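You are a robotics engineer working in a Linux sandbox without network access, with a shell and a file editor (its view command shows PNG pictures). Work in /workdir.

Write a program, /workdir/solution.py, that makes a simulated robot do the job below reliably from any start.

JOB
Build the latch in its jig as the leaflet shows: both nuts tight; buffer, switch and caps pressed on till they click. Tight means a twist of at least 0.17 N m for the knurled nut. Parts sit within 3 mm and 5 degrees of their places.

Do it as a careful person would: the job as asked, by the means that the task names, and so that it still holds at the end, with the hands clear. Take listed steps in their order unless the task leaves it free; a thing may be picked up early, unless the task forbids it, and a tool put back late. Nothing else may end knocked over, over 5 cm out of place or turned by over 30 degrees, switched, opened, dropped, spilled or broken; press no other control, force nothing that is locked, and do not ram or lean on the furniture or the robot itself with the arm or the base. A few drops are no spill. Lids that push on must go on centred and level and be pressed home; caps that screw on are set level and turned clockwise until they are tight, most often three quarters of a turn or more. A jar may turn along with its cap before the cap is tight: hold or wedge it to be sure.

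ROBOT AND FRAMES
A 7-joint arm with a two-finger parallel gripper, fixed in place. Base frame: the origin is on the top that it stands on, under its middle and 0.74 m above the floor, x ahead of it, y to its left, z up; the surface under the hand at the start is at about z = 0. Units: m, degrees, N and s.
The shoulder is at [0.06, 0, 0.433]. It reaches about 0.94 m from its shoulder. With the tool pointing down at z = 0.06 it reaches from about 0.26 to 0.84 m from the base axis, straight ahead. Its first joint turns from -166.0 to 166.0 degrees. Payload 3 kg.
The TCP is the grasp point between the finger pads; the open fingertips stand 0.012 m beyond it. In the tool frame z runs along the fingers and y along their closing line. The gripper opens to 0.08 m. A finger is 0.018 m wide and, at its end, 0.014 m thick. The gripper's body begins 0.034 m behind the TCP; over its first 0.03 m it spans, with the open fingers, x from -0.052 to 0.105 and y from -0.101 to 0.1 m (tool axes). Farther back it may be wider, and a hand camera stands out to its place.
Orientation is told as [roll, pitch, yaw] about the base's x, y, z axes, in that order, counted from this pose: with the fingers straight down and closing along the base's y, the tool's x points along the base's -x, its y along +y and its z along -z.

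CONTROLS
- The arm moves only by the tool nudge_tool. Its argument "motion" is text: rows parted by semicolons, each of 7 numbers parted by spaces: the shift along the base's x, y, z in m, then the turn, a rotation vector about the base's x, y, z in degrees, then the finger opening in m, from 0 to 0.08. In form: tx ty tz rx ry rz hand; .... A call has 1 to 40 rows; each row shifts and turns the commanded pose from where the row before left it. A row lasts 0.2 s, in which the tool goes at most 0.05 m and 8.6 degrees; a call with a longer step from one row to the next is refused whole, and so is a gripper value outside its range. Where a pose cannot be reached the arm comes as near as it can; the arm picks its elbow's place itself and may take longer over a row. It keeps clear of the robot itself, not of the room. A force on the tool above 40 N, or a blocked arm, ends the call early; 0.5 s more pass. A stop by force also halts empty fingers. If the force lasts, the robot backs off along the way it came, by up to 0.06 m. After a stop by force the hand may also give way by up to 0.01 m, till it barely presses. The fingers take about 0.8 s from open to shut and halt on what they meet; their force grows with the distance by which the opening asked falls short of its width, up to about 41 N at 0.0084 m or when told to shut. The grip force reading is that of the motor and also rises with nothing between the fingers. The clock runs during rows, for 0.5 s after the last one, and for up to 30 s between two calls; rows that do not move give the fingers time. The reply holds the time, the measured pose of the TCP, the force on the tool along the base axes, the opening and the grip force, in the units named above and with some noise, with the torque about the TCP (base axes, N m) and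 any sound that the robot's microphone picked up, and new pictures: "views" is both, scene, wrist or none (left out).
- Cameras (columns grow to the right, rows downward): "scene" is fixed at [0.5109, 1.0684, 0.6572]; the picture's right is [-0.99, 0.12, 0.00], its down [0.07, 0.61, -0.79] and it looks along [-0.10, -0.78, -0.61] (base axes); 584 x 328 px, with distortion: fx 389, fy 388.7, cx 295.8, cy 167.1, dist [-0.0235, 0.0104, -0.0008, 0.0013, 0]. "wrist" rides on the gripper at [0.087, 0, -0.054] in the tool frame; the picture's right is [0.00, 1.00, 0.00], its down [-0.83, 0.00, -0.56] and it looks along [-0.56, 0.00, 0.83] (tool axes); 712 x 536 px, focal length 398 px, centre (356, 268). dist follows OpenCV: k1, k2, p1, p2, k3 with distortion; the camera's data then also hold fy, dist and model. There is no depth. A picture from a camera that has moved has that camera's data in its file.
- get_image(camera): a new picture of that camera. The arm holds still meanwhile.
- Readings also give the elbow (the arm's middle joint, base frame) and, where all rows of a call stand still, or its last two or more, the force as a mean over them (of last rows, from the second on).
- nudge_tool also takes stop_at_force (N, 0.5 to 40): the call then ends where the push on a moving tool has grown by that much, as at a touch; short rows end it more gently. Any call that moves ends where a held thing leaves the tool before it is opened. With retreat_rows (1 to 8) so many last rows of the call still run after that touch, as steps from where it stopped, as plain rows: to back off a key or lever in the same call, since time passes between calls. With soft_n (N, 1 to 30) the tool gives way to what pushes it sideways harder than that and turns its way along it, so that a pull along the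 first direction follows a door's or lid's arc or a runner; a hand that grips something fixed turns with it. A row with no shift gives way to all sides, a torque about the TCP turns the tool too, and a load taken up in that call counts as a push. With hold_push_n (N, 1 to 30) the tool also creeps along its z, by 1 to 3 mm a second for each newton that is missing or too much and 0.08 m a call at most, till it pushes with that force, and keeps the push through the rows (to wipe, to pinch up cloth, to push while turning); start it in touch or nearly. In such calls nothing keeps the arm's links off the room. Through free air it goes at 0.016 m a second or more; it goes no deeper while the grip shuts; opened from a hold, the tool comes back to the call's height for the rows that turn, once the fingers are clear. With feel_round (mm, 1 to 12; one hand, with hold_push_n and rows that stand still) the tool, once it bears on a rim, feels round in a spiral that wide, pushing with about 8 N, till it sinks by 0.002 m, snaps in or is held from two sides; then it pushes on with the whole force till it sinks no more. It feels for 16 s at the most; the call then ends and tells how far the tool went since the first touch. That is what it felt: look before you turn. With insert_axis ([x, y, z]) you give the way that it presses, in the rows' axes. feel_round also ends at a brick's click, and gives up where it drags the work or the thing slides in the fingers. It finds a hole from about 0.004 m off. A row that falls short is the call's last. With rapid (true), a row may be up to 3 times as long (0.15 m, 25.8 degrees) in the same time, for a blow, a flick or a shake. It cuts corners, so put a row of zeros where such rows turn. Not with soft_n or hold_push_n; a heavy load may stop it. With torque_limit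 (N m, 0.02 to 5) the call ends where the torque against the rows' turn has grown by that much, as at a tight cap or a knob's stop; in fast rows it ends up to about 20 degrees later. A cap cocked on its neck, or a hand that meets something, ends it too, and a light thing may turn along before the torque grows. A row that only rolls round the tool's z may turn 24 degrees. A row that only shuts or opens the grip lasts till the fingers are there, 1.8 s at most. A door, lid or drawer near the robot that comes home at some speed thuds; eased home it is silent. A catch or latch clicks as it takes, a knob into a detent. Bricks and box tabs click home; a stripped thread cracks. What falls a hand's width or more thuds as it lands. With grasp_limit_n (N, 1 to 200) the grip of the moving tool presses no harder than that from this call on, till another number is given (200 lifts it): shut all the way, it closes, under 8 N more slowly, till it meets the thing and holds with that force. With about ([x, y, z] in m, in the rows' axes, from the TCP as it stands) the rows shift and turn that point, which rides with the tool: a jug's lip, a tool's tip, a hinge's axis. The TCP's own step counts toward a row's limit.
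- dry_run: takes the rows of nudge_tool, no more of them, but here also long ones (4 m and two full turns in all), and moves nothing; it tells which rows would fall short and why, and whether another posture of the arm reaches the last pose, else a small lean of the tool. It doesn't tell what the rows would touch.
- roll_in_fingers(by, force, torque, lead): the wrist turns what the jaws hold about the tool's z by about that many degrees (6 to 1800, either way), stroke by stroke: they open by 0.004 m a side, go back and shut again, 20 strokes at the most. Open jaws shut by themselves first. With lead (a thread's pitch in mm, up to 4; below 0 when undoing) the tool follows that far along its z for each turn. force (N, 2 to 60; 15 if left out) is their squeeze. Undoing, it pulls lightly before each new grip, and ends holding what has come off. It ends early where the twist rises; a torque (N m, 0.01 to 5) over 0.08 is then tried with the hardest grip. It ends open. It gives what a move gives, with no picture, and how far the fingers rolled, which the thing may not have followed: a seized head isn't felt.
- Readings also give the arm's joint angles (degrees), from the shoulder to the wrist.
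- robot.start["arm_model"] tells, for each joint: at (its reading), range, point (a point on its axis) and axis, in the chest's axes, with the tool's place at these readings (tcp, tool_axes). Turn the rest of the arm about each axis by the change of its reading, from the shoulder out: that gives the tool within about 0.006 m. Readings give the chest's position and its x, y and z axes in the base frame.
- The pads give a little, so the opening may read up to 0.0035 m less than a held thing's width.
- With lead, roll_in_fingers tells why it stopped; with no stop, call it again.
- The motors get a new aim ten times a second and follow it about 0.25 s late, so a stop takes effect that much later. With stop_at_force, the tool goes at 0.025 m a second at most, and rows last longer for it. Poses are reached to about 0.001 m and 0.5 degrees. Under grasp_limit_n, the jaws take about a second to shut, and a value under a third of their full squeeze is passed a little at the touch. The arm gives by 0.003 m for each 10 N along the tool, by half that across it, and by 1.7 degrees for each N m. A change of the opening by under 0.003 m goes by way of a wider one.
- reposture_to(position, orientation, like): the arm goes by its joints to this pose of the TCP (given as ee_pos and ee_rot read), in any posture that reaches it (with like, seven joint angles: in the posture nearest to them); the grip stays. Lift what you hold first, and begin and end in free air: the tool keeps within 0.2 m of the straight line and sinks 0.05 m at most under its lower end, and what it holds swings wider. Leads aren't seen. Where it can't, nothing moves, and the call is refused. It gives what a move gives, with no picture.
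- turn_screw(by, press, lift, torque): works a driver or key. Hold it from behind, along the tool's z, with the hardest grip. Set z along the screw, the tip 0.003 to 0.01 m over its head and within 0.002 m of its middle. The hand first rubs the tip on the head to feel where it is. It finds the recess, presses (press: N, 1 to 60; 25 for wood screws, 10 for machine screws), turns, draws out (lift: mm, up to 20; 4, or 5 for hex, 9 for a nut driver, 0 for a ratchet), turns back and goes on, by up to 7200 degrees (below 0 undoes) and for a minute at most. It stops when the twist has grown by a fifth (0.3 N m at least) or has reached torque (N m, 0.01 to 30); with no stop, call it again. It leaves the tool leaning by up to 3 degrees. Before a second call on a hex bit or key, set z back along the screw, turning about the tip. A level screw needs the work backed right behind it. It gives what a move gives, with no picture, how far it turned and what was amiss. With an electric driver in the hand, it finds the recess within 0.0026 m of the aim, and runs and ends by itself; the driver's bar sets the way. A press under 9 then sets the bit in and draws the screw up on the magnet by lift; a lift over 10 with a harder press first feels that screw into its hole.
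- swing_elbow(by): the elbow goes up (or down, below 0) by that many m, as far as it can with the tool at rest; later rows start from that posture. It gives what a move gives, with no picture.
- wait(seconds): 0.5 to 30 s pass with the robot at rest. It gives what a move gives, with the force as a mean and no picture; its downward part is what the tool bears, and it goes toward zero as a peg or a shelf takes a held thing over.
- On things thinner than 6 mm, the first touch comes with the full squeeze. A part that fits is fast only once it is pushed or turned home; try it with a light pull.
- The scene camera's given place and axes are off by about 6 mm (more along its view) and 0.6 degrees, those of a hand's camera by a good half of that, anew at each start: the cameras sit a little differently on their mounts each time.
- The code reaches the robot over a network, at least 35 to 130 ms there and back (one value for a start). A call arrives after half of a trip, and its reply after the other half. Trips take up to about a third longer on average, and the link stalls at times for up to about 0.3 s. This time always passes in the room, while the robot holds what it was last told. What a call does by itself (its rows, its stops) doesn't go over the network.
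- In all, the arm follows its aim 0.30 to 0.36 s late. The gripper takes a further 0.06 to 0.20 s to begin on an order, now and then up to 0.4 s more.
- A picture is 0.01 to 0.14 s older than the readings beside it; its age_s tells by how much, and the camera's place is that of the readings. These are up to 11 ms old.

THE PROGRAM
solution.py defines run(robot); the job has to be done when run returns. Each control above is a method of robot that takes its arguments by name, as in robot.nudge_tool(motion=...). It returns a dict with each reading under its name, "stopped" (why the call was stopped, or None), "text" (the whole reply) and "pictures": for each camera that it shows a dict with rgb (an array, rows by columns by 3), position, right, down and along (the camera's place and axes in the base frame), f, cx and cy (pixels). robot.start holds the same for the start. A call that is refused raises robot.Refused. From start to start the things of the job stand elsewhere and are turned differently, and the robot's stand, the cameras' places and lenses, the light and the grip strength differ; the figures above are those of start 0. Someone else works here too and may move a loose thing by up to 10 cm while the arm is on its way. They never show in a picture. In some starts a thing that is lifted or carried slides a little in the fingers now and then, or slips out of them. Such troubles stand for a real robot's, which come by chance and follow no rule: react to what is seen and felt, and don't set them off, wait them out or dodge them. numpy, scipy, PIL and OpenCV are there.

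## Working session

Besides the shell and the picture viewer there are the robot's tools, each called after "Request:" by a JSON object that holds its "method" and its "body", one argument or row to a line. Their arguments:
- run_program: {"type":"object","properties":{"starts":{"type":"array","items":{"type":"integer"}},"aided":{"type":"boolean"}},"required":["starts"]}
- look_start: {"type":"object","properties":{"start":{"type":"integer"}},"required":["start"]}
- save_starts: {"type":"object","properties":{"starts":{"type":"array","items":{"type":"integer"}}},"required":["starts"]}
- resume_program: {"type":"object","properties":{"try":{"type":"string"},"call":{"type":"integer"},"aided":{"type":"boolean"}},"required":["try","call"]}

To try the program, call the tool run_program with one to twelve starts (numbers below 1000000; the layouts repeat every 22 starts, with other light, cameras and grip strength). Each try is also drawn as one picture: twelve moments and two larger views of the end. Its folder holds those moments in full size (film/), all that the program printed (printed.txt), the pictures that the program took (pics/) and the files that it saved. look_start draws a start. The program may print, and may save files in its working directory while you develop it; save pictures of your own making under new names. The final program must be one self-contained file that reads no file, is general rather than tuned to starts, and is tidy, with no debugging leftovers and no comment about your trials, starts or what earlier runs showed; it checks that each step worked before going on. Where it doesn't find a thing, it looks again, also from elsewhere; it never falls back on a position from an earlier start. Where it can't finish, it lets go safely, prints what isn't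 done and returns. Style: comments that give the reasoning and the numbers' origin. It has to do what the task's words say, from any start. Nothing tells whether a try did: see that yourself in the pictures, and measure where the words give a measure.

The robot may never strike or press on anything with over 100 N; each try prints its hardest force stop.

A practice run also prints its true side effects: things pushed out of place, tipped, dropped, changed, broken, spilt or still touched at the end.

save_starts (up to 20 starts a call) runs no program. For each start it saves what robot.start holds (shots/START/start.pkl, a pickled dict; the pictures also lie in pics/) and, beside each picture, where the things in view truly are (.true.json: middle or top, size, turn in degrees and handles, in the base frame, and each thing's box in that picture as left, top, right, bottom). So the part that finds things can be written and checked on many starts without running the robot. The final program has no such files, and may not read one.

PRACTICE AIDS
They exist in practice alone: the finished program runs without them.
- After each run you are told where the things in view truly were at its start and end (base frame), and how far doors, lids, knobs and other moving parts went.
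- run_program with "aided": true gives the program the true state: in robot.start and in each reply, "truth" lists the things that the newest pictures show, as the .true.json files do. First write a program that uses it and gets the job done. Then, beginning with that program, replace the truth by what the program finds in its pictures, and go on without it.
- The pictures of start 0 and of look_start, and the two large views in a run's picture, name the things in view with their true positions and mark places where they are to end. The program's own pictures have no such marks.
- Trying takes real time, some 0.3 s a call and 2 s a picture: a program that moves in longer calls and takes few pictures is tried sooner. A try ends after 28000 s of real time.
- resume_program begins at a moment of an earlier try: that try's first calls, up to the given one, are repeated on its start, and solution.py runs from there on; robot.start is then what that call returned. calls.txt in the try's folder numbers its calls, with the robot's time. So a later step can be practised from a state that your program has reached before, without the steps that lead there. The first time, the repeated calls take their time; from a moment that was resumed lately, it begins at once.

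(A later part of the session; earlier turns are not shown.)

```bash
cd /workdir; cat src/j_handle.py src/k_build.py
```

```text
# ---------------------------------------------------------------------------------------------
# Picking up and putting down
# ---------------------------------------------------------------------------------------------

LIFT = 30.0         # clears the bench's other parts' feet, yet stays under the robot's stand
TOUCH = 4.0         # newtons: well above the force reading's noise of about 0.5 N


class Grasp:
    def __init__(self, grip, tool, opening, direct):
        self.grip, self.tool, self.opening = grip, tool, opening
        self.direct = direct        # whether the part can go into the latch held like this


def tool_on(grip, angle, tilt=0.0):
    """The tool's pose, in a part's frame, with its closing line at this angle and tilted about it."""
    lowest = FINGERTIP * math.cos(math.radians(tilt)) + 9 * abs(math.sin(math.radians(tilt)))
    return pose(*grip.place[:2], grip.tip + lowest, angle - 90) @ pose(grip.aside) @ screw(turn=(0, tilt, 0)) @ DOWN


def effort(a, b):
    """A measure of how far the hand has to turn between two poses, with a dislike of the wrist's stops."""
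    a, b = stance_of(a), stance_of(b)
    return abs(a[3] - b[3]) / 60 + max(0.0, abs(b[3] - 45) - 120) / 15


class Handler(Scout):
    grasp = None        # how the held part was taken

    def deliveries(self, kind, in_hand, grip, goal, cloud, start):
        """(cost, tool pose with the part seated, height at which to let go) for each way to hold a
        part at its goal, the best first."""
        options = []
        square = 0 if kind.period else yaw_of(DOWN @ in_hand)       # counts a round part's turns from the latch's axes
        for turn in np.arange(0, 360, kind.period or 5):
            tool = goal @ pose(yaw=turn + square) @ inv(in_hand)
            if within_reach(tool) and within_reach(shifted(tool, z=60)):
                for early in np.unique(np.linspace(0, grip.early, 5)):
                    room = clearance(shifted(tool, z=early), grip.width + 3, cloud)
                    if room > -0.5:
                        options.append((effort(start, tool) - 3 * min(room, 1.5) - 0.5 * min(room, 3) + 0.4 * early, tool, early))
                    if room > 1.5:
                        break
        return sorted(options, key=lambda option: option[0])

    def grasps(self, thing, goal, kinds=(True, False)):
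        """Ways to pick a thing up, the best first. Those from straight above that also suit the
        latch come before those, tilted or askew, that only serve to move it to a better spot."""
        kind, cloud = thing.kind, self.room.cloud(close_to=thing)
        for direct in kinds:
            options = []
            for grip in kind.grips + ([] if direct else kind.spare_grips):
                # The pads turn a thin wall into line as they close, or else hold it by its ends.
                skews = (0,) if direct or grip.width > 20 else (0, -12, 12, -24, 24)
                angles = ([(a, 0) for a in range(0, 360, 10)] if grip.angle is None else
                          [(grip.angle + flip + skew, skew) for flip in (0, 180) for skew in skews])
                onward = None
                for (angle, skew), tilt in itertools.product(angles, (0,) if direct else (0, -12, 12, -22, 22, -30, 30, 38, 46)):
                    local = tool_on(grip, angle, tilt)
                    tool = thing.at @ local
                    if not within_reach(tool):
                        continue
                    cost = effort(self.arm.tool, tool) + abs(tilt) / 10 + abs(skew) / 5 + 2 * (grip not in kind.grips)
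                    if direct:
                        if kind.period or onward is None:
                            onward = self.deliveries(kind, inv(local), grip, goal, cloud, tool)
                        if not onward:
                            continue
                        cost += onward[0][0]
                    for play in (8, 4):
                        opening = grip.width + play + 0.4 * abs(skew)
                        room = clearance(tool, opening, cloud)
                        if room > 0 and all(clearance(shifted(tool, z=z), opening, cloud) > 0 for z in (15, LIFT)):
                            options.append((cost - 1.5 * min(room, 2) - play / 2, Grasp(grip, tool, opening, direct)))
                            break
            yield from (grasp for _, grasp in sorted(options, key=lambda option: option[0]))

    def locate(self, kind, near=None):
        """A loose thing of this kind, searched for if none is known."""
        for height in (200.0, 150.0):
            views = self.sweep(near=near, height=height)
            while not self.known(kind):
                view = next(views, None)
                if view is None:
                    break
                self.note(view)
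        things = self.known(kind) or [thing for thing in self.room.loose if thing.kind is kind]
        if not things:
            raise Trouble(f"no {kind.name} was found")
        return max(things, key=lambda thing: thing.score)

    def approach(self, thing, goal):
        """Brings the open fingers just over a thing, by way of a look from farther off. Returns the
        thing as seen from there and the grasp, or None if it is no longer where it was."""
        for close in (False, True):
            for grasp in itertools.islice(self.grasps(thing, goal), 25):
                above = shifted(grasp.tool, z=max(thing.kind.shape.high[2] + 8 - grasp.grip.tip, 12))
                stop = above if close else grasp.tool @ pose(z=-65)
                if self.travel(stop, grasp.opening, then=line(stop, grasp.tool)):
                    break
            else:
                raise Trouble(f"the {thing.kind.name} cannot be reached")
            view = self.note(self.look())
            again = [other for other in self.room.loose if other.kind is thing.kind and other.overlaps(thing)]
            fresh = settle(view, thing.kind, again[0].at, least_in_sight=0.2) if again else None
            log('approach', thing.kind.name, close, grasp.direct, stance_of(grasp.tool), fresh and (fresh.middle - thing.middle, round(fresh.score, 2), round(fresh.detail, 1)), self.arm.reply['joint angles'])
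            self.room.loose = [other for other in self.room.loose if other not in again]
            if not again or fresh.score < 0.55:
                return None
            before, thing = thing, Thing(thing.kind, fresh.at, fresh.score, max(fresh.detail, 1))
            self.room.loose.append(thing)
        if not thing.matches(before):
            return None
        if not thing.kind.period:
            thing.at = pose(*thing.at[:3, 3], yaw_of(before.at))
        elif abs(wrap(yaw_of(inv(before.at) @ thing.at))) > 90:
            thing.at = thing.at @ pose(yaw=180)
        grasp.tool = thing.at @ inv(before.at) @ grasp.tool
        return thing, grasp

    def check_grip(self, screens=()):
        """Measures how the part sits in the fingers now, and returns the view. A shift along the
        line of sight hardly shows, so a plain slide down the pads is the preferred explanation."""
        held, shape = self.held, self.held.kind.shape
        if self.arm.width < 0.5 * self.grasp.grip.width:
            raise Trouble(f"the {held.kind.name} slipped out of the fingers")
        view = self.look()
        step = min(1.0, math.degrees(0.5 / shape.radius))
        turns = np.arange(-round(15 / step), round(15 / step) + 1) * step
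        slips = np.array(list(itertools.product(np.arange(-1.5, 1.6, 0.5), np.arange(-4, 10, 0.25), turns)))
        moves = np.tile(np.eye(4), (len(slips), 1, 1))
        moves[:, :3, :3] = Rotation.from_euler("y", slips[:, 2:], degrees=True).as_matrix()
        moves[:, ::2, 3] = slips[:, :2]
        poses = view.tool @ moves @ held.at
        best = np.argmax(view.edge_scores(shape, view.tool @ held.at, poses, screens) - np.abs(slips) @ (0.04, 0.002, 0.005))
        fit = Fit([view], shape, poses[best], (0.015 * shape.radius, 0.5, 1, 0.7, 0.7, 2 if held.kind.period else 0),
                  frame=view.tool, reaches=(2.5, 2, 1.5), screens=screens)
        log('  grip', round(self.arm.width, 1), slips[best], 'moved', (inv(view.tool) @ fit.at @ inv(held.at))[:3, 3], turn_between(held.at, inv(view.tool) @ fit.at), round(fit.support, 2))
        if fit.support < 0.4:
            raise Trouble(f"the {held.kind.name} does not sit in the fingers as it should")
        held.at = inv(view.tool) @ fit.at
        return view

    def pick(self, thing, grasp):
        """Grips a thing and lifts it, unless the fingers meet something on the way down or shut on nothing."""
        arm, grip = self.arm, grasp.grip
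        if not arm.lower(grasp.tool, 3, TOUCH):
            arm.set_fingers(0, look=True)
            if arm.width > 0.6 * grip.width:
                # While it still stands on the bench, one picture tells just how the pads have taken it.
                view = self.look()
                in_hand = inv(view.tool) @ thing.at
                centred = view.tool @ pose(y=-apply(in_hand, grip.place)[1]) @ in_hand
                skew = 0 if grip.angle is None else wrap(yaw_of(inv(thing.at) @ view.tool @ DOWN) + 90 - grip.angle, 180)
                starts = [pose(*centred[:2, 3], thing.at[2, 3], yaw_of(thing.at)) @ pose(*grip.place, share * skew) @ pose(*-grip.place)
                          for share in (1, 0.5, 0)]
                fit = max((Fit([view], thing.kind.shape, at, (2, 2, 0, 0, 0, 4 if thing.kind.period else 0), reaches=reaches)
                           for at in starts for reaches in ((3, 2, 2), (8, 6, 4, 3, 2, 2))), key=lambda fit: fit.support)
                self.held, self.grasp = Thing(thing.kind, inv(view.tool) @ fit.at), grasp
                self.room.loose.remove(thing)
                log('shut', round(arm.width, 1), grip.width, arm.reply['grasp_force'], arm.reply['force'], 'middle', self.held.middle, 'moved', apply(fit.at, grip.place) - apply(thing.at, grip.place), round(yaw_of(inv(thing.at) @ fit.at), 1), round(fit.support, 2))
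                stopped = arm.rise(LIFT)
                if stopped:
                    raise Trouble(f"the {thing.kind.name} was not lifted: {stopped}")
                return
            arm.set_fingers(grasp.opening)
        log('MISSED', thing.kind.name, (arm.tool - grasp.tool)[:3, 3], arm.width)
        arm.rise(LIFT)

    def fetch(self, kind, goal):
        """Ends with a part of this kind in the fingers, held so that it can go to its goal."""
        near = None
        for _ in range(12):
            thing = self.locate(kind, near)
            near = thing.middle
            reached = self.approach(thing, goal)
            if reached:
                self.pick(*reached)
            if self.held and self.grasp.direct:
                return
            if self.held:
                self.set_aside(goal)
        raise Trouble(f"the {kind.name} could not be picked up")

    def free_spots(self, kind):
        """Places on the bench with room all round for a part and the fingers, the handiest first."""
        room = self.room
        taken = room.cloud()
        taken = taken[taken[:, 2] < 150, :2]
        spots = apply(room.jig, patch((-350, -250, 0), (700, 0, 0), (0, 330, 0), 20))
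        reach = np.linalg.norm(spots[:, :2] - SHOULDER[:2], axis=1)
        gap = np.array([np.linalg.norm(taken - spot[:2], axis=1).min() for spot in spots]) - kind.shape.radius
        cost = np.linalg.norm(spots - self.arm.tool[:3, 3], axis=1) + 2 * np.abs(reach - 480) - 8 * np.minimum(gap, 50)
        return [spots[i] for i in np.argsort(cost) if gap[i] > 12 and 320 < reach[i] < 680]

    def set_aside(self, goal=None):
        """Stands the held part on a free spot of the bench; given its goal, so that it can be taken
        there from straight above."""
        arm, held, cloud = self.arm, self.held, self.room.cloud()
        kind, now = held.kind, yaw_of(arm.tool @ held.at)
        for spot, turn in itertools.product(self.free_spots(kind)[:40:2], (0, 30, -30, 60, -60, 90, -90, 135, -135, 180)):
            thing = Thing(kind, pose(*spot, now + turn) @ pose(*-kind.shape.middle[:2]), detail=2.0)
            tool = thing.at @ inv(held.at)
            if (within_reach(tool) and clearance(tool, self.grasp.opening, cloud) > -0.5
                    and (goal is None or next(self.grasps(thing, goal, [True]), None))
                    and self.travel(shifted(tool, z=15), then=[tool])):
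                break
        else:
            raise Trouble(f"there is no room to put the {kind.name} down")
        self.check_grip()
        tool = thing.at @ inv(held.at)
        arm.lower(shifted(tool, z=-4), 1, TOUCH)
        log('aside', kind.name, stance_of(tool), (arm.tool - tool)[:3, 3], arm.reply['force'])
        self.let_go(self.grasp.opening, kind.shape.high[2] + 15)
        self.room.loose.append(thing)

    def let_go(self, opening, rise, look=False):
        self.arm.set_fingers(opening)
        self.held = None
        self.arm.rise(4, 2)
        self.arm.rise(rise, look=look)
# ---------------------------------------------------------------------------------------------
# Building the latch
# ---------------------------------------------------------------------------------------------

TIGHT = 0.24        # N m: the job asks for 0.17, and the torque reading is good to about 0.02


class Step:
    def __init__(self, kind, place, level, pin_top, action=None):
        self.kind, self.place, self.action = kind, place, action
        self.level = level                  # of the part's foot, over the jig's deck
        self.entry = pin_top - level        # how far above its seat it meets what it goes onto


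# The leaflet's steps. The levels add up the parts below: plate 3, flange 2, claw 9, sleeve 20, cover 3, lever 3.
STEPS = [Step(BACK, (0, 0), 0, 9),
         Step(SWITCH, np.mean(SWITCH_PINS, 0), 3, 11, "press"), Step(BUFFER, BUFFER_PIN, 3, 11, "press"),
         Step(BUSH, PIVOTS[0], 3, 34.3), Step(BUSH, PIVOTS[1], 3, 37.3),
         Step(FORK, PIVOTS[0], 5, 22.5), Step(CATCH, PIVOTS[1], 5, 22.5),
         *[Step(SPRING, p, 14, 22.5) for p in PIVOTS], *[Step(SLEEVE, p, 3, 37.3) for p in STUDS],
         Step(COVER, (0, 0), 23, 37.3), *[Step(NUT, p, 26, 37.3, "screw") for p in STUDS],
         Step(RELEASE, PIVOTS[1], 26, 37.3),
         Step(CAP, PIVOTS[0], 26, 34.3, "press"), Step(CAP, PIVOTS[1], 29, 37.3, "press")]


class Builder(Handler):
    def screens(self, but=None):
        """What may hide a thing in the latch from the camera."""
        things = [(thing.kind.shape, thing.at) for thing in self.room.fitted if thing is not but]
        if self.held not in (None, but):
            things.append((self.held.kind.shape, self.arm.tool @ self.held.at))
        return things + [(JIG, self.room.jig)]

    def goal_of(self, step):
        fitted = self.room.fitted
        plate = fitted[0].at if fitted else shifted(self.room.jig, z=DECK)
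        goal = plate @ pose(*step.place, step.level)
        if step.kind is RELEASE:
            pawl = next(thing for thing in fitted if thing.kind is CATCH)
            goal = pose(*goal[:3, 3], yaw_of(pawl.at))
        return goal

    def track_plate(self, view):
        """The back plate has 0.8 mm of play on its dowels and shifts as parts are pushed on."""
        if self.room.fitted:
            plate = self.room.fitted[0]
            fit = Fit([view], BACK.shape, plate.at, (0.5, 0.5, 0, 0, 0, 0.5), reaches=(4, 3, 2, 2), screens=self.screens(plate))
            log('  plate', (inv(self.room.jig) @ fit.at)[:2, 3], round(yaw_of(inv(self.room.jig) @ fit.at), 2), round(fit.support, 2), fit.count)
            if fit.support > 0.5 and fit.count > 60:
                move = fit.at @ inv(plate.at)
                for thing in self.room.fitted:
                    thing.at = move @ thing.at

    def height_over(self, goal):
        return (self.arm.tool @ self.held.at - goal)[2, 3]

    def feel(self, force):
        self.arm.follow([self.arm.aim] * 3, hold_push_n=force, feel_round=3)

    def clear_height(self):
        """The level at which a part's foot passes over the latch as it stands."""
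        return 12 + max([JIG.high[2]] + [apply(thing.at, thing.kind.shape.high)[2] for thing in self.room.fitted])

    def seat(self, step):
        """Lowers the held part onto its pins. Returns its goal, as last measured."""
        arm, grip, goal = self.arm, self.grasp.grip, self.goal_of(step)
        clear = self.clear_height() - goal[2, 3]
        # A nut starts with the wrist wound back, so that the first stroke is a long one.
        start = tool_at(np.r_[stance_of(arm.tool)[:3], 160, 0, 0]) if step.action == "screw" else arm.tool
        for _, tool, early in self.deliveries(step.kind, self.held.at, grip, goal, self.room.cloud(), start)[:8]:
            if self.travel(shifted(tool, z=clear), then=[tool]):
                break
        else:
            raise Trouble(f"the {step.kind.name} cannot be brought to its place")
        turned = inv(goal) @ tool @ self.held.at
        self.track_plate(self.check_grip())
        goal = self.goal_of(step)
        tool = goal @ turned @ inv(self.held.at)
        log('over', stance_of(tool), 'early', early, 'room', round(clearance(shifted(tool, z=early), grip.width, self.room.cloud()), 1), arm.reply['joint angles'])
        arm.lower(shifted(tool, z=step.entry + 4), 3, TOUCH)
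        arm.clicked = False
        arm.lower(shifted(tool, z=early or -3), 1, TOUCH)
        log('seat', 'err', (arm.tool - tool)[:3, 3], turn_between(tool, arm.tool), arm.reply['force'], 'height', round(self.height_over(goal), 1))
        checkpoint(self, 'seat ' + step.kind.name)
        allowed = {None: early + 1.5, "press": 4, "screw": step.entry - 3}[step.action]
        if self.height_over(goal) > allowed:
            self.check_grip(self.screens(self.held))
        if self.height_over(goal) > allowed:
            self.feel(15 if step.action == "press" else 8)
            log('felt', 'err (tool axes)', (inv(tool) @ arm.tool)[:3, 3], 'height', round(self.height_over(goal), 1))
            if self.height_over(goal) > allowed + 2.5:
                raise Trouble(f"the {step.kind.name} did not go on")
        return goal

    def press(self, goal):
        arm = self.arm
        for force in (8, 12, 16, 22, 28):
            if arm.clicked:
                break
            arm.follow([arm.aim] * 6, hold_push_n=force)
            log('press', force, round(self.height_over(goal), 1), arm.reply['force'], arm.clicked)
        if not arm.clicked:
            raise Trouble(f"the {self.held.kind.name} did not click")
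        # The arm gives by 0.3 mm a newton; it would jump forward by that much when the fingers open.
        arm.rise(max(0.3 * arm.reply["force"][2] - 0.5, 0))

    def free_spins(self, tool, opening):
        """The longest range through which the hand can turn at this pose."""
        place, cloud = stance_of(tool)[:3], self.room.cloud()
        tools = {spin: tool_at(np.r_[place, spin, 0, 0]) for spin in range(-90, 181, 10)}
        runs = itertools.groupby(tools, lambda spin: within_reach(tools[spin]) and clearance(tools[spin], opening, cloud) > 0)
        spins = max((list(run) for free, run in runs if free), key=len, default=[])
        if len(spins) < 6:
            raise Trouble("there is no room to turn the nut")
        return spins[0], spins[-1]

    def nut_height(self, goal, expected):
        """How far above its seat the nut between the open fingers stands."""
        view, heights = self.look(), expected + np.arange(-7, 4, 0.1)
        scores = view.edge_scores(NUT.shape, shifted(goal, z=expected), np.array([shifted(goal, z=z) for z in heights]))
        return heights[np.argmax(scores - 0.005 * np.abs(heights - expected))]

    def tighten(self):
        """Turns on in small steps with the full grip. Returns whether the twist became tight."""
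        arm = self.arm
        arm.set_fingers(self.grasp.grip.width - 6)
        for _ in range(30):
            arm.roll(3, 1, torque_limit=0.2)
            log('   twist', arm.reply['wrist_torque'], arm.reply['force'], round(stance_of(arm.tool)[3], 1))
            if abs(arm.reply["wrist_torque"][2]) > TIGHT:
                return True
        return False

    def screw_on(self, goal):
        """Runs the nut down in strokes with a light grip, whose pads slip before the thread can
        come to harm, and measures its height after each."""
        arm, grip = self.arm, self.grasp.grip
        loose, light = grip.width + 4, grip.width - 3         # 3 mm short of the width is about 15 N
        home = goal @ tool_on(grip, 0)
        low, high = self.free_spins(home, loose)
        height, nut = self.height_over(goal), arm.tool @ self.held.at
        turns = np.arange(0, min(stance_of(arm.tool)[3] - low, 200), 7.5)
        arm.set_fingers(light)
        arm.follow([shifted(nut, z=-turn / 200) @ pose(yaw=-turn) @ inv(self.held.at) for turn in turns] or [arm.aim], torque_limit=0.15)
        log('first', low, high, round(height, 1), arm.reply['force'], arm.reply['wrist_torque'])
        self.held, resists = None, False
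        for _ in range(25):
            arm.set_fingers(loose)
            arm.follow(line(arm.aim, tool_at(np.r_[stance_of(shifted(home, z=height))[:3], stance_of(arm.aim)[3], 0, 0]), 5, 2))
            arm.roll(stance_of(arm.aim)[3] - high, look=True)
            height = self.nut_height(goal, height)
            log('stroke', 'height', round(height, 2), 'off', (arm.tool - home)[:3, 3], arm.reply['time'], arm.reply['joint angles'])
            checkpoint(self, 'stroke')
            arm.follow(line(arm.aim, shifted(arm.aim, z=home[2, 3] + max(height, 0) - arm.tool[2, 3]), 5))
            if resists and self.tighten():
                return
            arm.set_fingers(light)
            # The hand presses lightly until the thread has surely caught.
            arm.rise(-0.8 if height > 5 else -0.3)
            resists = bool(arm.roll(stance_of(arm.aim)[3] - low, 22 if height > 1.6 else 8, torque_limit=0.08))
            log('  turned', resists, round(stance_of(arm.tool)[3]), arm.reply['force'], arm.reply['wrist_torque'], round(arm.width, 1), arm.reply['grasp_force'])
        raise Trouble("the nut did not get tight")

    def fit(self, step):
        self.fetch(step.kind, self.goal_of(step))
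        goal = self.seat(step)
        if step.action == "press":
            self.press(goal)
        at = self.arm.tool @ self.held.at
        if step.action == "screw":
            self.screw_on(goal)
        thing = Thing(step.kind, pose(*at[:2, 3], goal[2, 3], yaw_of(at)))
        self.let_go(self.arm.width + 4, self.clear_height() - goal[2, 3] + 15, look=True)
        view = self.look()
        fit = Fit([view], step.kind.shape, thing.at, (1, 1, 0, 0, 0, 3 if step.kind.period else 0), reaches=(4, 3, 2, 2), screens=self.screens())
        log('placed', step.kind.name, (inv(goal) @ fit.at)[:2, 3], round(yaw_of(inv(goal) @ fit.at), 2), 'support', round(fit.support, 2), fit.count, 'colour', np.array(share_of(view, Thing(step.kind, fit.at), view.colours[step.kind.colour])), 'hand said', (inv(goal) @ thing.at)[:2, 3], self.arm.reply['time'])
        thing.at = fit.at
        self.room.fitted.append(thing)
        checkpoint(self, step.kind.name)

    def recover(self, step):
        """Gets the hand clear and empty after a step has gone wrong."""
        arm = self.arm
        if self.held and arm.width < 0.5 * self.grasp.grip.width:
            self.held = None
        if not self.held:
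            arm.set_fingers(max(arm.opening, arm.width + 4))
        if (np.abs(apply(inv(self.room.jig), arm.tool[:3, 3])[:2]) < JIG.high[:2]).all():
            arm.rise(max(0.0, self.clear_height() + 25 - arm.tool[2, 3]), 4)
        if self.held:
            self.set_aside(self.goal_of(step))
        log_scene(self)

    def build(self):
        for step in STEPS[len(self.room.fitted):]:
            for attempts_left in range(3, -1, -1):
                try:
                    self.fit(step)
                    break
                except Trouble as trouble:
                    log('TROUBLE', trouble, self.arm.tool[:3, 3], self.arm.width)
                    checkpoint(self, 'trouble')
                    self.recover(step)
                    if not attempts_left:
                        raise
```

```bash
cd /workdir; cat dev/rec.py dev/main_mech.py dev/mk_state.py dev/ed.py dev/util.py dev/load.py; ls runs | tail -30; ls start0/pics; ls shots | head -50
```

```text
# ---- development only ----
import pickle, time, traceback, zlib, base64
np.set_printoptions(precision=2, suppress=True, linewidth=170, legacy='1.25')
class Rec:
    def __init__(s, robot):
        s._r = robot; s.start = robot.start; s.Refused = robot.Refused; s.n = 0
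        s._f = open('rec.pkl', 'wb'); s._dump(('start', {}, robot.start))
    def _dump(s, x):
        name, kw, r = x
        if isinstance(r, dict) and r.get('pictures'):
            r = dict(r); r['pictures'] = {c: {**p, 'rgb': cv2.imencode('.png', np.ascontiguousarray(p['rgb']))[1]} for c, p in r['pictures'].items()}
        pickle.dump((name, kw, r), s._f); s._f.flush()
    def __getattr__(s, name):
        f = getattr(s._r, name)
        def g(**kw):
            s.n += 1
            try: r = f(**kw)
            except s.Refused as e:
                s._dump((name, kw, 'REFUSED ' + str(e))); log('refused', name, e); raise
            s._dump((name, kw, r)); return r
        return g
_LOG = None; REC = None
def log(*a):
    global _LOG
    if _LOG is None: _LOG = open('log.txt', 'w')
    print(f'[{REC.n if REC else 0}]', *a, file=_LOG, flush=True)
def txt(arm): return [l for l in arm.reply['text'].split('\n') if not l.startswith(('ee_','force','wrist','grip','grasp','joint','elbow','chest','time'))]
def state_of(s):
    T=lambda t:(KINDS.index(t.kind),t.at,t.score,t.detail)
    g=s.grasp
    return dict(jig=s.room.jig,leaflet=s.room.leaflet,loose=[T(t) for t in s.room.loose],fitted=[T(t) for t in s.room.fitted],held=s.held and T(s.held),
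        gm=s.arm.given_mount,me=s.arm.mount_error,aim=s.arm.aim,opening=s.arm.opening,bench=s.bench_colour,grasp=g and (dict(vars(g.grip)),g.tool,g.opening,g.direct))
def checkpoint(s,tag):
    with open('states.pkl','ab') as f: pickle.dump((REC.n,tag,state_of(s)),f)
    log('checkpoint',tag)
def restore(cls,robot,d):
    robot.start=dict(robot.start); robot.start['pictures']=robot._r.get_image(camera='wrist')['pictures'] if not (robot.start.get('pictures') or {}).get('wrist') else robot.start['pictures']
    s=cls(robot);T=lambda t:Thing(KINDS[t[0]],*t[1:])
    s.room.jig=d['jig'];s.room.add_leaflet(d['leaflet']);s.room.loose=[T(t) for t in d['loose']];s.room.fitted=[T(t) for t in d['fitted']];s.held=d['held'] and T(d['held'])
    s.arm.given_mount=d['gm'];s.arm.mount_error=d['me'];s.arm.opening=d['opening'];s.arm.aim=d.get('aim',s.arm.aim);s.bench_colour=d['bench']
    if d.get('grasp'):
        g=Grip(0,0,0,0,0);vars(g).update(d['grasp'][0]);s.grasp=Grasp(g,*d['grasp'][1:])
    return s
STATE=None
def run(robot):
    global REC
    REC = robot = Rec(robot)
    if STATE: s=restore(Builder,robot,STATE)
    else:
        s=Builder(robot); s.survey(); m=s.arm.mount_error
        log('jig',s.room.jig[:3,3],yaw_of(s.room.jig),m[:3,3],turn_between(np.eye(4),m))
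        log([(t.kind.name,t.middle[:2].round().tolist(),round(float(t.score),2)) for t in s.room.loose])
        checkpoint(s,'survey')
    try: s.build()
    except Trouble as e: log('GAVE UP',e); print('gave up',e)
    else: log('DONE',s.arm.reply['time'])
def log_call(arm,control,heard):
    if heard: log('  ',heard)
    st=arm.reply['stopped']
    if st and 'force on the tool changed' not in st: log('   stopped:',st[:150])
def log_scene(s):
    spot=s.arm.tool[:3,3]*(1,1,0); b=stance_of(s.arm.tool)
    s.robot.get_image(camera='wrist')
    for spin in (b[3],b[3]+60 if b[3]<60 else b[3]-60):
        t=s.facing(spot,190,b[1]+spin)
        if within_reach(t) and clearance(t,WIDEST,s.room.cloud())>10 and s.travel(t,WIDEST): log('scene view')
import pickle,sys,base64,zlib
run,call=sys.argv[1],int(sys.argv[2])
S=[]
with open(f'runs/{run}/states.pkl','rb') as f:
    while True:
        try: S.append(pickle.load(f))
        except EOFError: break
print([(n,t) for n,t,_ in S])
d=[s for n,t,s in S if n==call][-1]
open('dev/state.py','w').write(f'STATE=pickle.loads(zlib.decompress(base64.b64decode({base64.b64encode(zlib.compress(pickle.dumps(d)))!r})))\n')
def sub(f,a,b,n=1):
    f='/workdir/src/'+f if '/' not in f else f
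    s=open(f).read(); assert s.count(a)>=1,(f,a); open(f,'w').write(s.replace(a,b) if n==0 else s.replace(a,b,n))
def between(f,a,b,new):
    f='/workdir/src/'+f if '/' not in f else f
    s=open(f).read(); i=s.index(a); j=s.index(b,i) if b else len(s); open(f,'w').write(s[:i]+new+s[j:])
exec(open('/workdir/dev/load.py').read())
def overlay(view,items,img=None,z=1,screens=(),col=(255,0,255)):
    img=view.rgb.copy() if img is None else img
    if z!=1 and img.shape[0]==view.rgb.shape[0]: img=cv2.resize(img,None,fx=z,fy=z,interpolation=cv2.INTER_CUBIC)
    for shape,at in items:
        k,o=view.edges_of(shape,at,screens)
        if len(k):
          for p in (view.project(apply(at,shape.points[k]))+0.5)*z-0.5: cv2.circle(img,(int(round(p[0])),int(round(p[1]))),0,col,-1)
    return img
def mkview(v):
    rgb=cv2.imdecode(v[0],1);return View(dict(rgb=rgb,f=398.1,cx=356.,cy=268.),v[1].copy(),v[2],v[3])
def survey(path):
    d=pickle.load(open(path+'/survey.pkl','rb'));d['views']=[mkview(v) for v in d['views']];return d
def save(name,ims,cols=2):
    ims=list(ims);h=max(i.shape[0] for i in ims);w=max(i.shape[1] for i in ims)
    ims=[cv2.copyMakeBorder(i,0,h-i.shape[0],0,w-i.shape[1],cv2.BORDER_CONSTANT) for i in ims]
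    while len(ims)%cols: ims.append(ims[0]*0)
    cv2.imwrite(name,np.vstack([np.hstack(ims[r:r+cols]) for r in range(0,len(ims),cols)])[...,::-1])
def records(path):
    out=[]
    with open(path+'/rec.pkl','rb') as f:
        while True:
            try: n,kw,r=pickle.load(f)
            except EOFError: return out
            if isinstance(r,dict) and r.get('pictures'):
                for p in r['pictures'].values(): p['rgb']=cv2.imdecode(p['rgb'],1)
            out.append((n,kw,r))
def states(run):
    S=[]
    with open(f'runs/{run}/states.pkl','rb') as f:
        while True:
            try: S.append(pickle.load(f))
            except EOFError: return S
def viewat(R,i,st):
    r=R[i][2];p=r['pictures']['wrist'];g=camera_pose(p);return View(p,g@st['me'],g@inv(st['gm']),next(x[2]['grip_width'] for x in R[i::-1] if isinstance(x[2],dict) and 'grip_width' in x[2])*1000)
import glob,pickle,json,time,sys
def log(*a): pass
def log_call(*a): pass
def checkpoint(*a): pass
for _f in sorted(glob.glob('/workdir/src/*.py')): exec(compile(open(_f).read(),_f,'exec'))
np.set_printoptions(precision=2,suppress=True,linewidth=170)
BYNAME={k.name:k for k in KINDS}
def truepose(t):
    k=BYNAME[t['name']];m=k.shape.middle
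    return pose(t['centre'][0]*1000,t['centre'][1]*1000,0,t['yaw'])@pose(-m[0],-m[1],0)
def truth(i):
    d={}
    for c in ('scene','wrist'):
        for t in json.load(open(f'/workdir/shots/{i%22}/pics/000_{c}.true.json'))['things']:
            if t['name'] in BYNAME: d[(t['name'],tuple(t['centre']))]=t
    return list(d.values())
007_start8
008_start8
009_start0
010_start0
010_start5
011_start0
011_start16
011_start2
011_start21
011_start3
011_start8
012_start0
013_start0
014_start0
015_start0
016_start0
017_start0
018_start0
019_start23
019_start24
019_start25
019_start29
019_start30
019_start31
019_start33
019_start35
019_start38
019_start40
019_start41
019_start43
000_scene.json
000_scene.png
000_wrist.json
000_wrist.png
0
1
10
11
12
13
14
15
16
17
18
19
2
20
21
3
4
5
6
7
8
9
```

View /workdir/start0/pics/000_scene.png

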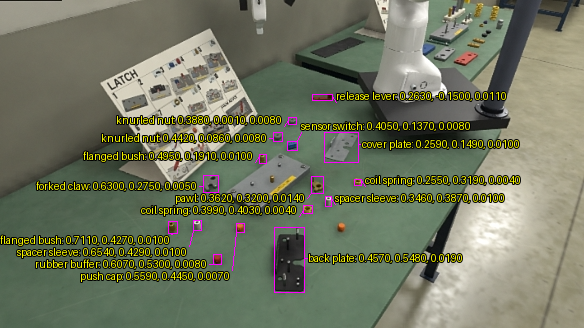

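```bash
cd /workdir; ls runs/019_start40; ls pics | head -80; grep -n -i -E "left the tool|TROUBLE" runs/019_start{25,40,41}/log.txt | head -40; cat runs/019_start40/calls.txt | head -5; cat shots/1/pics/000_scene.true.json | head -60
```

```text
calls.txt
film.png
log.txt
printed.txt
solution.py
states.pkl
m1.png
m2.png
m3.png
m4.png
m5.png
m6.png
n1.png
n2.png
n3.png
runs/019_start25/log.txt:7:[38]    stopped: stopped in row 1: the held thing left the tool; the commanded pose is now the measured one
runs/019_start25/log.txt:8:[38] TROUBLE the arm was stopped on its way: stopped in row 1: the held thing left the tool; the commanded pose is now the measured one [159.9 751.6  47. ] 0.0
runs/019_start25/log.txt:9:[38] checkpoint trouble
runs/019_start25/log.txt:51:[99] TROUBLE the rubber buffer did not click [193.2 509.5  43.2] 13.299999999999999
runs/019_start25/log.txt:52:[99] checkpoint trouble
runs/019_start25/log.txt:60:[119] TROUBLE the rubber buffer cannot be brought to its place [ 62.7 479.3  47.1] 13.4
runs/019_start25/log.txt:61:[119] checkpoint trouble
runs/019_start25/log.txt:83:[158]    stopped: stopped in row 8: the held thing left the tool; the commanded pose is now the measured one
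runs/019_start25/log.txt:84:[158] TROUBLE the arm was stopped on its way: stopped in row 8: the held thing left the tool; the commanded pose is now the measured one [159.9 551.4  83.2] 0.0
runs/019_start25/log.txt:85:[158] checkpoint trouble
runs/019_start25/log.txt:153:[307] TROUBLE the pawl could not be picked up [ 29.4 233.   48.6] 13.0
runs/019_start25/log.txt:154:[307] checkpoint trouble
runs/019_start25/log.txt:179:[386] TROUBLE the pawl could not be picked up [ 29.7 232.   49.9] 12.8
runs/019_start25/log.txt:180:[386] checkpoint trouble
runs/019_start25/log.txt:205:[473] TROUBLE the pawl could not be picked up [ 27.2 232.9  48.5] 12.8
runs/019_start25/log.txt:206:[473] checkpoint trouble
runs/019_start25/log.txt:231:[558] TROUBLE the pawl could not be picked up [ 28.2 231.6  50.6] 12.9
runs/019_start25/log.txt:232:[558] checkpoint trouble
runs/019_start40/log.txt:125:[237]    stopped: stopped in row 11: the held thing left the tool; the commanded pose is now the measured one
runs/019_start40/log.txt:126:[237] TROUBLE the arm was stopped on its way: stopped in row 11: the held thing left the tool; the commanded pose is now the measured one [490.8 328.3  64.1] 0.1
runs/019_start40/log.txt:127:[237] checkpoint trouble
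runs/019_start40/log.txt:133:[252]    stopped: stopped in row 8: the held thing left the tool; the commanded pose is now the measured one
runs/019_start40/log.txt:134:[252] TROUBLE the arm was stopped on its way: stopped in row 8: the held thing left the tool; the commanded pose is now the measured one [566.6 315.5  66.7] 0.0
runs/019_start40/log.txt:135:[252] checkpoint trouble
runs/019_start40/log.txt:160:[674] TROUBLE the spacer sleeve could not be picked up [487.9 349.1  87.1] 22.0
runs/019_start40/log.txt:161:[674] checkpoint trouble
runs/019_start40/log.txt:178:[1150] TROUBLE the spacer sleeve could not be picked up [490.  350.5  38.1] 22.700000000000003
runs/019_start40/log.txt:179:[1150] checkpoint trouble
runs/019_start40/log.txt:196:[1587] TROUBLE the spacer sleeve could not be picked up [493.6 350.1  86. ] 22.0
runs/019_start40/log.txt:197:[1587] checkpoint trouble
runs/019_start40/log.txt:212:[2021] TROUBLE the spacer sleeve could not be picked up [490.8 346.6  84.9] 22.3
runs/019_start40/log.txt:213:[2021] checkpoint trouble
runs/019_start41/log.txt:91:[163]    stopped: stopped in row 7: the held thing left the tool; the commanded pose is now the measured one
runs/019_start41/log.txt:92:[163] TROUBLE the arm was stopped on its way: stopped in row 7: the held thing left the tool; the commanded pose is now the measured one [572.9 173.   84.5] 0.0
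runs/019_start41/log.txt:93:[163] checkpoint trouble
runs/019_start41/log.txt:157:[271]    stopped: stopped in row 19: the held thing left the tool; the commanded pose is now the measured one
runs/019_start41/log.txt:158:[271] TROUBLE the arm was stopped on its way: stopped in row 19: the held thing left the tool; the commanded pose is now the measured one [514.1  61.4  94. ] 0.0
runs/019_start41/log.txt:159:[271] checkpoint trouble
runs/019_start41/log.txt:165:[287]    stopped: stopped in row 1: the held thing left the tool; the commanded pose is now the measured one
runs/019_start41/log.txt:166:[287] TROUBLE the arm was stopped on its way: stopped in row 1: the held thing left the tool; the commanded pose is now the measured one [373.   63.6  50.5] 0.0
1 0.9 s nudge_tool
2 1.1 s dry_run
3 3.4 s nudge_tool
4 3.9 s dry_run
5 6.3 s nudge_tool
{"time_s": 0.0, "things": [{"name": "back plate", "centre": [0.343, 0.656, 0.019], "size": [0.146, 0.058, 0.037], "yaw": 90.0, "tilt": 0, "foot_top_z": [0.0, 0.037], "box": [171, 228, 237, 290]}, {"name": "forked claw", "centre": [0.216, 0.25, 0.005], "size": [0.052, 0.043, 0.009], "yaw": -84.0, "tilt": 0, "foot_top_z": [0.0, 0.009], "box": [341, 161, 361, 175]}, {"name": "pawl", "centre": [0.123, 0.453, 0.014], "size": [0.045, 0.034, 0.027], "yaw": 93.0, "tilt": 0, "foot_top_z": [0.0, 0.027], "box": [339, 226, 352, 246]}, {"name": "flanged bush", "centre": [0.171, 0.501, 0.01], "size": [0.02, 0.02, 0.02], "yaw": 94.0, "tilt": 0, "foot_top_z": [0.0, 0.02], "box": [310, 237, 319, 248]}, {"name": "coil spring", "centre": [0.393, 0.473, 0.004], "size": [0.019, 0.019, 0.009], "yaw": 39.0, "tilt": 0, "foot_top_z": [0.0, 0.009], "box": [236, 190, 245, 198]}, {"name": "spacer sleeve", "centre": [0.483, 0.635, 0.01], "size": [0.014, 0.014, 0.02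], "yaw": 112.0, "tilt": 0, "foot_top_z": [0.0, 0.02], "box": [159, 215, 167, 226]}, {"name": "flanged bush", "centre": [0.219, 0.612, 0.01], "size": [0.02, 0.02, 0.02], "yaw": 119.0, "tilt": 0, "foot_top_z": [0.0, 0.02], "box": [261, 263, 271, 275]}, {"name": "coil spring", "centre": [0.35, 0.373, 0.004], "size": [0.019, 0.019, 0.009], "yaw": 110.0, "tilt": 0, "foot_top_z": [0.0, 0.009], "box": [275, 173, 283, 180]}, {"name": "spacer sleeve", "centre": [0.405, 0.543, 0.01], "size": [0.014, 0.014, 0.02], "yaw": -65.0, "tilt": 0, "foot_top_z": [0.0, 0.02], "box": [214, 203, 221, 214]}, {"name": "cover plate", "centre": [0.374, 0.22, 0.01], "size": [0.146, 0.058, 0.02], "yaw": -122.0, "tilt": 0, "foot_top_z": [0.0, 0.02], "box": [275, 129, 331, 155]}, {"name": "release lever", "centre": [0.189, 0.127, 0.011], "size": [0.051, 0.061, 0.021], "yaw": 93.0, "tilt": 0, "foot_top_z": [0.0, 0.021], "box": [372, 138, 388, 156]}, {"name": "rubber buffer", "centre": [0.366, 0.539, 0.008], "size": [0.014, 0.014, 0.015], "yaw": -142.0, "tilt": 0, "foot_top_z": [0.0, 0.015], "box": [228, 212, 235, 220]}, {"name": "sensor switch", "centre": [0.409, 0.709, 0.008], "size": [0.024, 0.013, 0.016], "yaw": 132.0, "tilt": 0, "foot_top_z": [0.0, 0.016], "box": [159, 252, 167, 267]}, {"name": "knurled nut", "centre": [0.389, 0.1, 0.008], "size": [0.025, 0.025, 0.015], "yaw": -155.0, "tilt": 0, "foot_top_z": [0.0, 0.015], "box": [317, 112, 326, 120]}, {"name": "push cap", "centre": [0.156, 0.249, 0.007], "size": [0.016, 0.016, 0.014], "yaw": -59.0, "tilt": 0, "foot_top_z": [0.0, 0.015], "box": [369, 173, 375, 180]}, {"name": "knurled nut", "centre": [0.429, 0.026, 0.008], "size": [0.025, 0.025, 0.015], "yaw": -141.0, "tilt": 0, "foot_top_z": [0.0, 0.015], "box": [318, 96, 326, 103]}]}
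```

View /workdir/pics/n3.png

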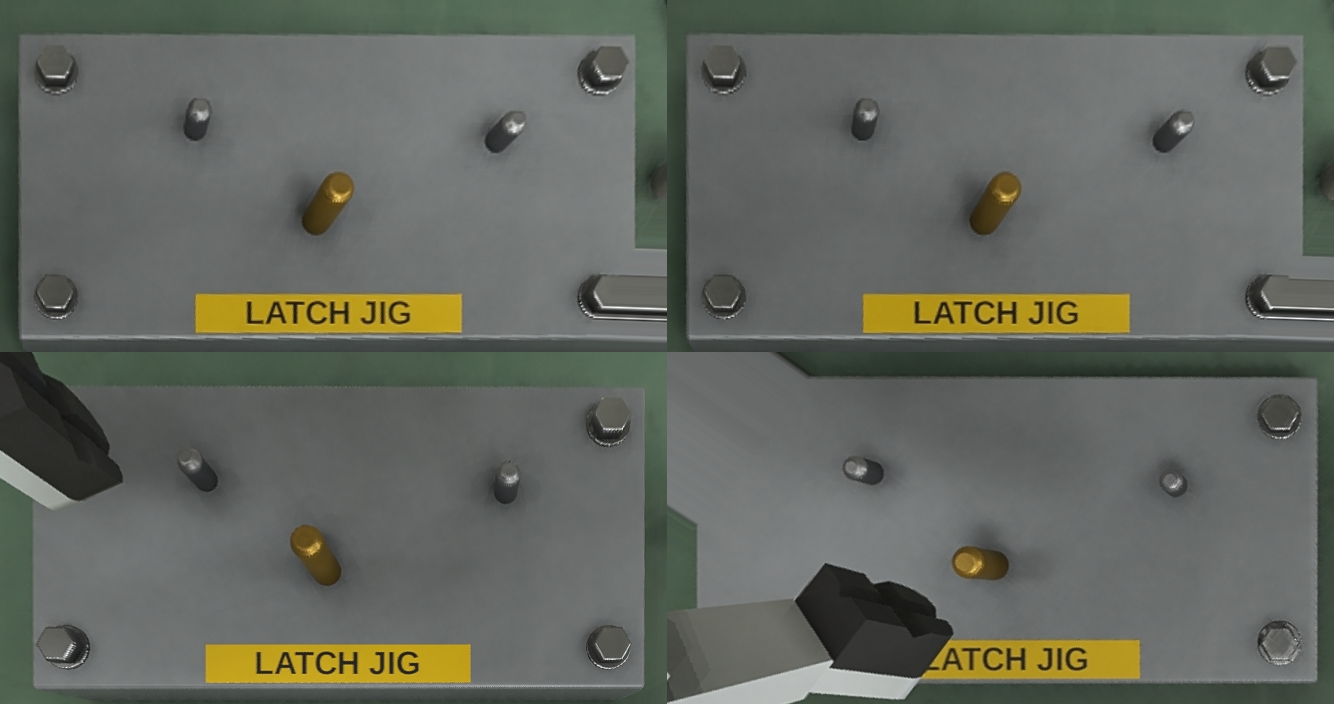

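```bash
cd /workdir; sed -n 1,200p runs/019_start23/log.txt | cut -c1-210 | sed -n '3,24p;95,135p'
```

```text
[21] checkpoint survey
[23] approach back plate False False [688.19  65.84  27.   134.15   0.    -0.  ] (array([-0.27,  0.01, -0.  ]), 0.92, 2.5) [33.0, 64.6, 40.5, 86.0, -51.1, 49.2, -107.8]
[25] approach back plate True False [688.08  65.87  27.   134.06  -0.    -0.  ] (array([ 0.08,  0.01, -0.  ]), 0.9, 3.0) [34.7, 68.3, 38.4, 83.6, -52.3, 47.1, -107.6]
[27] shut 5.8 6 25.8 [0.3, 0.5, -0.2] middle [ 10.74 -25.8    8.62] moved [ 0.11 -1.03 -0.  ] 0.2 0.79
[30]   grip 5.8 [0.  0.5 0. ] moved [-0.05  0.03  0.13] [-0.36  0.34  0.04] 0.83
[31] aside back plate [566.53  89.23  27.32 110.81   0.18  -0.27] [0.63 0.12 0.58] [0.0, -0.4, -2.7]
[36] approach back plate False True [606.54  91.77  17.   178.47   0.     0.  ] (array([0.69, 0.36, 0.  ]), 0.89, 2.2) [45.3, 62.3, 48.1, 105.2, -65.8, 46.4, -140.2]
[38] approach back plate True True [606.93  91.7   17.   178.45   0.    -0.  ] (array([-0.  , -0.05,  0.  ]), 0.89, 2.1) [46.9, 65.0, 45.9, 103.0, -67.3, 45.0, -139.9]
[40] shut 2.8 3.0 25.7 [1.6, -2.6, 4.9] middle [-12.25  27.39  -2.04] moved [-0.07 -0.08  0.  ] 0.1 0.79
[43]   grip 2.8 [0. 0. 0.] moved [ 0.05  0.09 -0.3 ] [ 0.45  0.17 -0.21] 0.8
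[43] over [460.29  57.44  36.21  32.49   0.55   0.14] early 0.0 room 4.1 [33.9, 37.2, 15.4, 135.2, -48.0, 12.8, 3.3]
[45] seat err [-0.18 -0.26  0.89] [ 0.02 -0.13  0.26] [0.2, -0.3, -2.0] height 0.8
[45] checkpoint seat back plate
[48] placed back plate [0.25 0.1 ] 0.08 support 0.9 497 colour [0.98 0.89] hand said [ 0.38 -0.2 ] 104.9
[48] checkpoint back plate
[50] approach sensor switch False False [790.69  63.82  16.61 -21.62  -4.42 -11.16] (array([0.07, 0.02, 0.  ]), 0.93, 2.5) [56.4, 67.8, 11.6, 67.6, -24.8, 36.0, 36.6]
[52] approach sensor switch True False [790.74  63.81  16.61 -21.75  -4.45 -11.15] (array([-0.4 , -0.41, -0.  ]), 0.82, 3.3) [57.5, 77.8, 11.5, 54.6, -23.8, 38.7, 34.0]
[54] shut 23.8 24 25.2 [-0.1, -0.6, -0.3] middle [ 1.48 -0.02  7.12] moved [ 0.74 -0.09 -0.  ] 0.3 0.84
[57]   grip 23.8 [ 0.  0. -2.] moved [-0.01  0.01  0.05] [ 0.09 -2.32 -0.13] 0.85
[58] aside sensor switch [478.6   93.58  16.72 -50.9   -7.4   -6.04] [-0.68  0.94  0.58] [0.3, 0.5, 0.2]
[63] approach sensor switch False True [478.6   93.58  15.   -50.32   0.     0.  ] (array([-0.86,  0.66,  0.  ]), 0.91, 2.5) [74.9, 35.0, 12.9, 134.7, -34.4, 13.1, 75.7]
[65] approach sensor switch True True [479.31  93.68  15.   -50.41  -0.    -0.  ] (array([0.  , 0.19, 0.  ]), 0.91, 3.2) [79.0, 41.8, 8.3, 131.1, -36.6, 9.3, 78.0]
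[165] checkpoint pawl
[167] approach coil spring False True [579.5   54.76  14.   -74.76  -0.    -0.  ] (array([-1.03, -0.62, -0.  ]), 0.83, 2.4) [52.9, 42.1, 1.7, 116.4, -2.7, 21.3, 76.4]
[169] approach coil spring True True [578.4  54.8  14.  -74.8  -0.   -0. ] (array([-0.1 ,  0.07,  0.  ]), 0.87, 3.3) [53.2, 49.5, 1.2, 112.7, -2.6, 17.6, 76.3]
[171] shut 18.0 19 26.1 [-0.1, 0.7, 1.0] middle [ 0.37 -0.07  9.83] moved [ 0.06 -0.29 -0.  ] -0.0 0.9
[174]   grip 18.0 [ 0.    0.25 -1.  ] moved [-0.01  0.04  0.26] [ 0.07 -1.   -0.  ] 0.87
[174]   plate [ 0.33 -0.86] -0.08 0.86 452
[174] over [481.74  62.6   48.44 -72.63   1.17   0.09] early 3.75 room 1.8 [59.5, 33.0, 2.2, 136.2, -4.9, 10.7, 76.3]
[176] seat err [ 0.18 -0.18  3.36] [ 0.32 -0.1  -0.17] [0.0, -0.7, 0.2] height 3.4
[176] checkpoint seat coil spring
[179] placed coil spring [0.59 0.78] 99.67 support 0.76 135 colour [0.92 1.  ] hand said [0.1  0.21] 369.5
[179] checkpoint coil spring
[181] approach coil spring False True [472.93  52.12  14.   -62.12   0.     0.  ] (array([0.26, 0.03, 0.  ]), 0.8, 1.3) [48.2, 33.0, 2.6, 137.7, -7.5, 9.4, 67.7]
[184] approach coil spring True True [473.12  52.1   14.   -62.1    0.    -0.  ] (array([-0.09,  0.11,  0.  ]), 0.84, 0.5) [49.5, 42.1, 1.2, 133.3, -7.6, 4.6, 67.8]
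[186] shut 18.2 19 25.9 [-0.7, 0.2, -0.5] middle [ 0.15 -0.2  10.42] moved [ 0.4   0.76 -0.  ] 0.0 0.29
[189]   grip 18.2 [0. 0. 0.] moved [0.01 0.15 0.17] [-0.03 -0.27 -0.  ] 0.9
[189]   plate [ 0.11 -0.67] -0.05 0.85 472
[189] over [433.38  58.62  48.94 -68.62   0.43   0.07] early 0.0 room 2.5 [55.8, 29.6, 1.4, 145.1, -5.8, 5.3, 72.7]
[191] seat err [ 0.21 -0.18 -0.14] [0.23 0.13 0.11] [-0.9, -0.1, 0.2] height -0.1
[191] checkpoint seat coil spring
[194] placed coil spring [-0.37 -0.1 ] 90.1 support 0.81 130 colour [0.99 1.  ] hand said [0.12 0.17] 398.1
[194] checkpoint coil spring
[196] approach spacer sleeve False True [643.73  57.56  21.   -67.56  -0.    -0.  ] (array([-0.59, -0.41, -0.  ]), 0.95, 2.4) [54.8, 48.0, 2.7, 101.6, -3.6, 30.5, 69.7]
[198] approach spacer sleeve True True [643.07  57.59  21.   -67.59  -0.    -0.  ] (array([ 0.17, -0.28,  0.  ]), 0.96, 3.2) [55.2, 54.5, 2.3, 98.1, -3.7, 27.6, 69.8]
[200] shut 13.1 14 26.3 [-0.2, -0.2, -0.2] middle [-0.61 -0.1  10.16] moved [0.4  0.07 0.  ] 0.0 0.91
[203]   grip 13.1 [0. 0. 0.] moved [0.01 0.04 0.06] [-0.01 -0.16 -0.  ] 0.94
[203]   plate [-0.03 -0.51] -0.03 0.82 388
[203] over [514.23  63.66  43.07 -28.65   0.17   0.32] early 0.0 room 1.7 [52.1, 35.3, 8.9, 129.9, -18.7, 15.9, 42.5]
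[206] seat err [-0.06  0.75 -0.07] [-0.08  0.12 -0.01] [-0.3, -0.7, -0.1] height -0.1
[206] checkpoint seat spacer sleeve
[209] placed spacer sleeve [-0.07 -0.59] 134.94 support 0.96 122 colour [1. 1.] hand said [-0.73 -0.1 ] 428.9
[209] checkpoint spacer sleeve
[211] approach spacer sleeve False True [764.31  56.3   21.   -86.3   -0.    -0.  ] (array([-1.34, -0.81, -0.  ]), 0.96, 2.4) [57.2, 69.2, -1.5, 59.3, 1.7, 51.4, 85.6]
[213] approach spacer sleeve True True [762.89  56.36  21.   -76.36  -0.    -0.  ] (array([0.75, 0.29, 0.  ]), 0.98, 3.2) [56.3, 76.5, 0.1, 52.9, -0.1, 50.5, 76.6]
[215] shut 13.1 14 26.3 [0.0, -0.2, -1.0] middle [-0.18 -0.08 11.14] moved [-0.36 -0.4   0.  ] 0.0 0.94
[218]   grip 13.1 [0. 0. 0.] moved [0.02 0.03 0.07] [-0.19 -0.04 -0.  ] 0.91
[218]   plate [ 0.06 -0.45] 0.02 0.82 353
[218] over [397.87  58.71  44.06 -43.64  -0.07   0.12] early 0.0 room 3.2 [53.8, 26.7, 1.9, 151.4, -12.7, 1.9, 53.4]
[221] seat err [ 0.47 -0.41  0.14] [ 0.16 -0.1   0.13] [-0.1, 0.9, 0.0] height 0.1
[221] checkpoint seat spacer sleeve
[224] placed spacer sleeve [ 0.69 -0.02] 125.36 support 0.98 120 colour [1. 1.] hand said [0.35 0.51] 462.7
[224] checkpoint spacer sleeve
```

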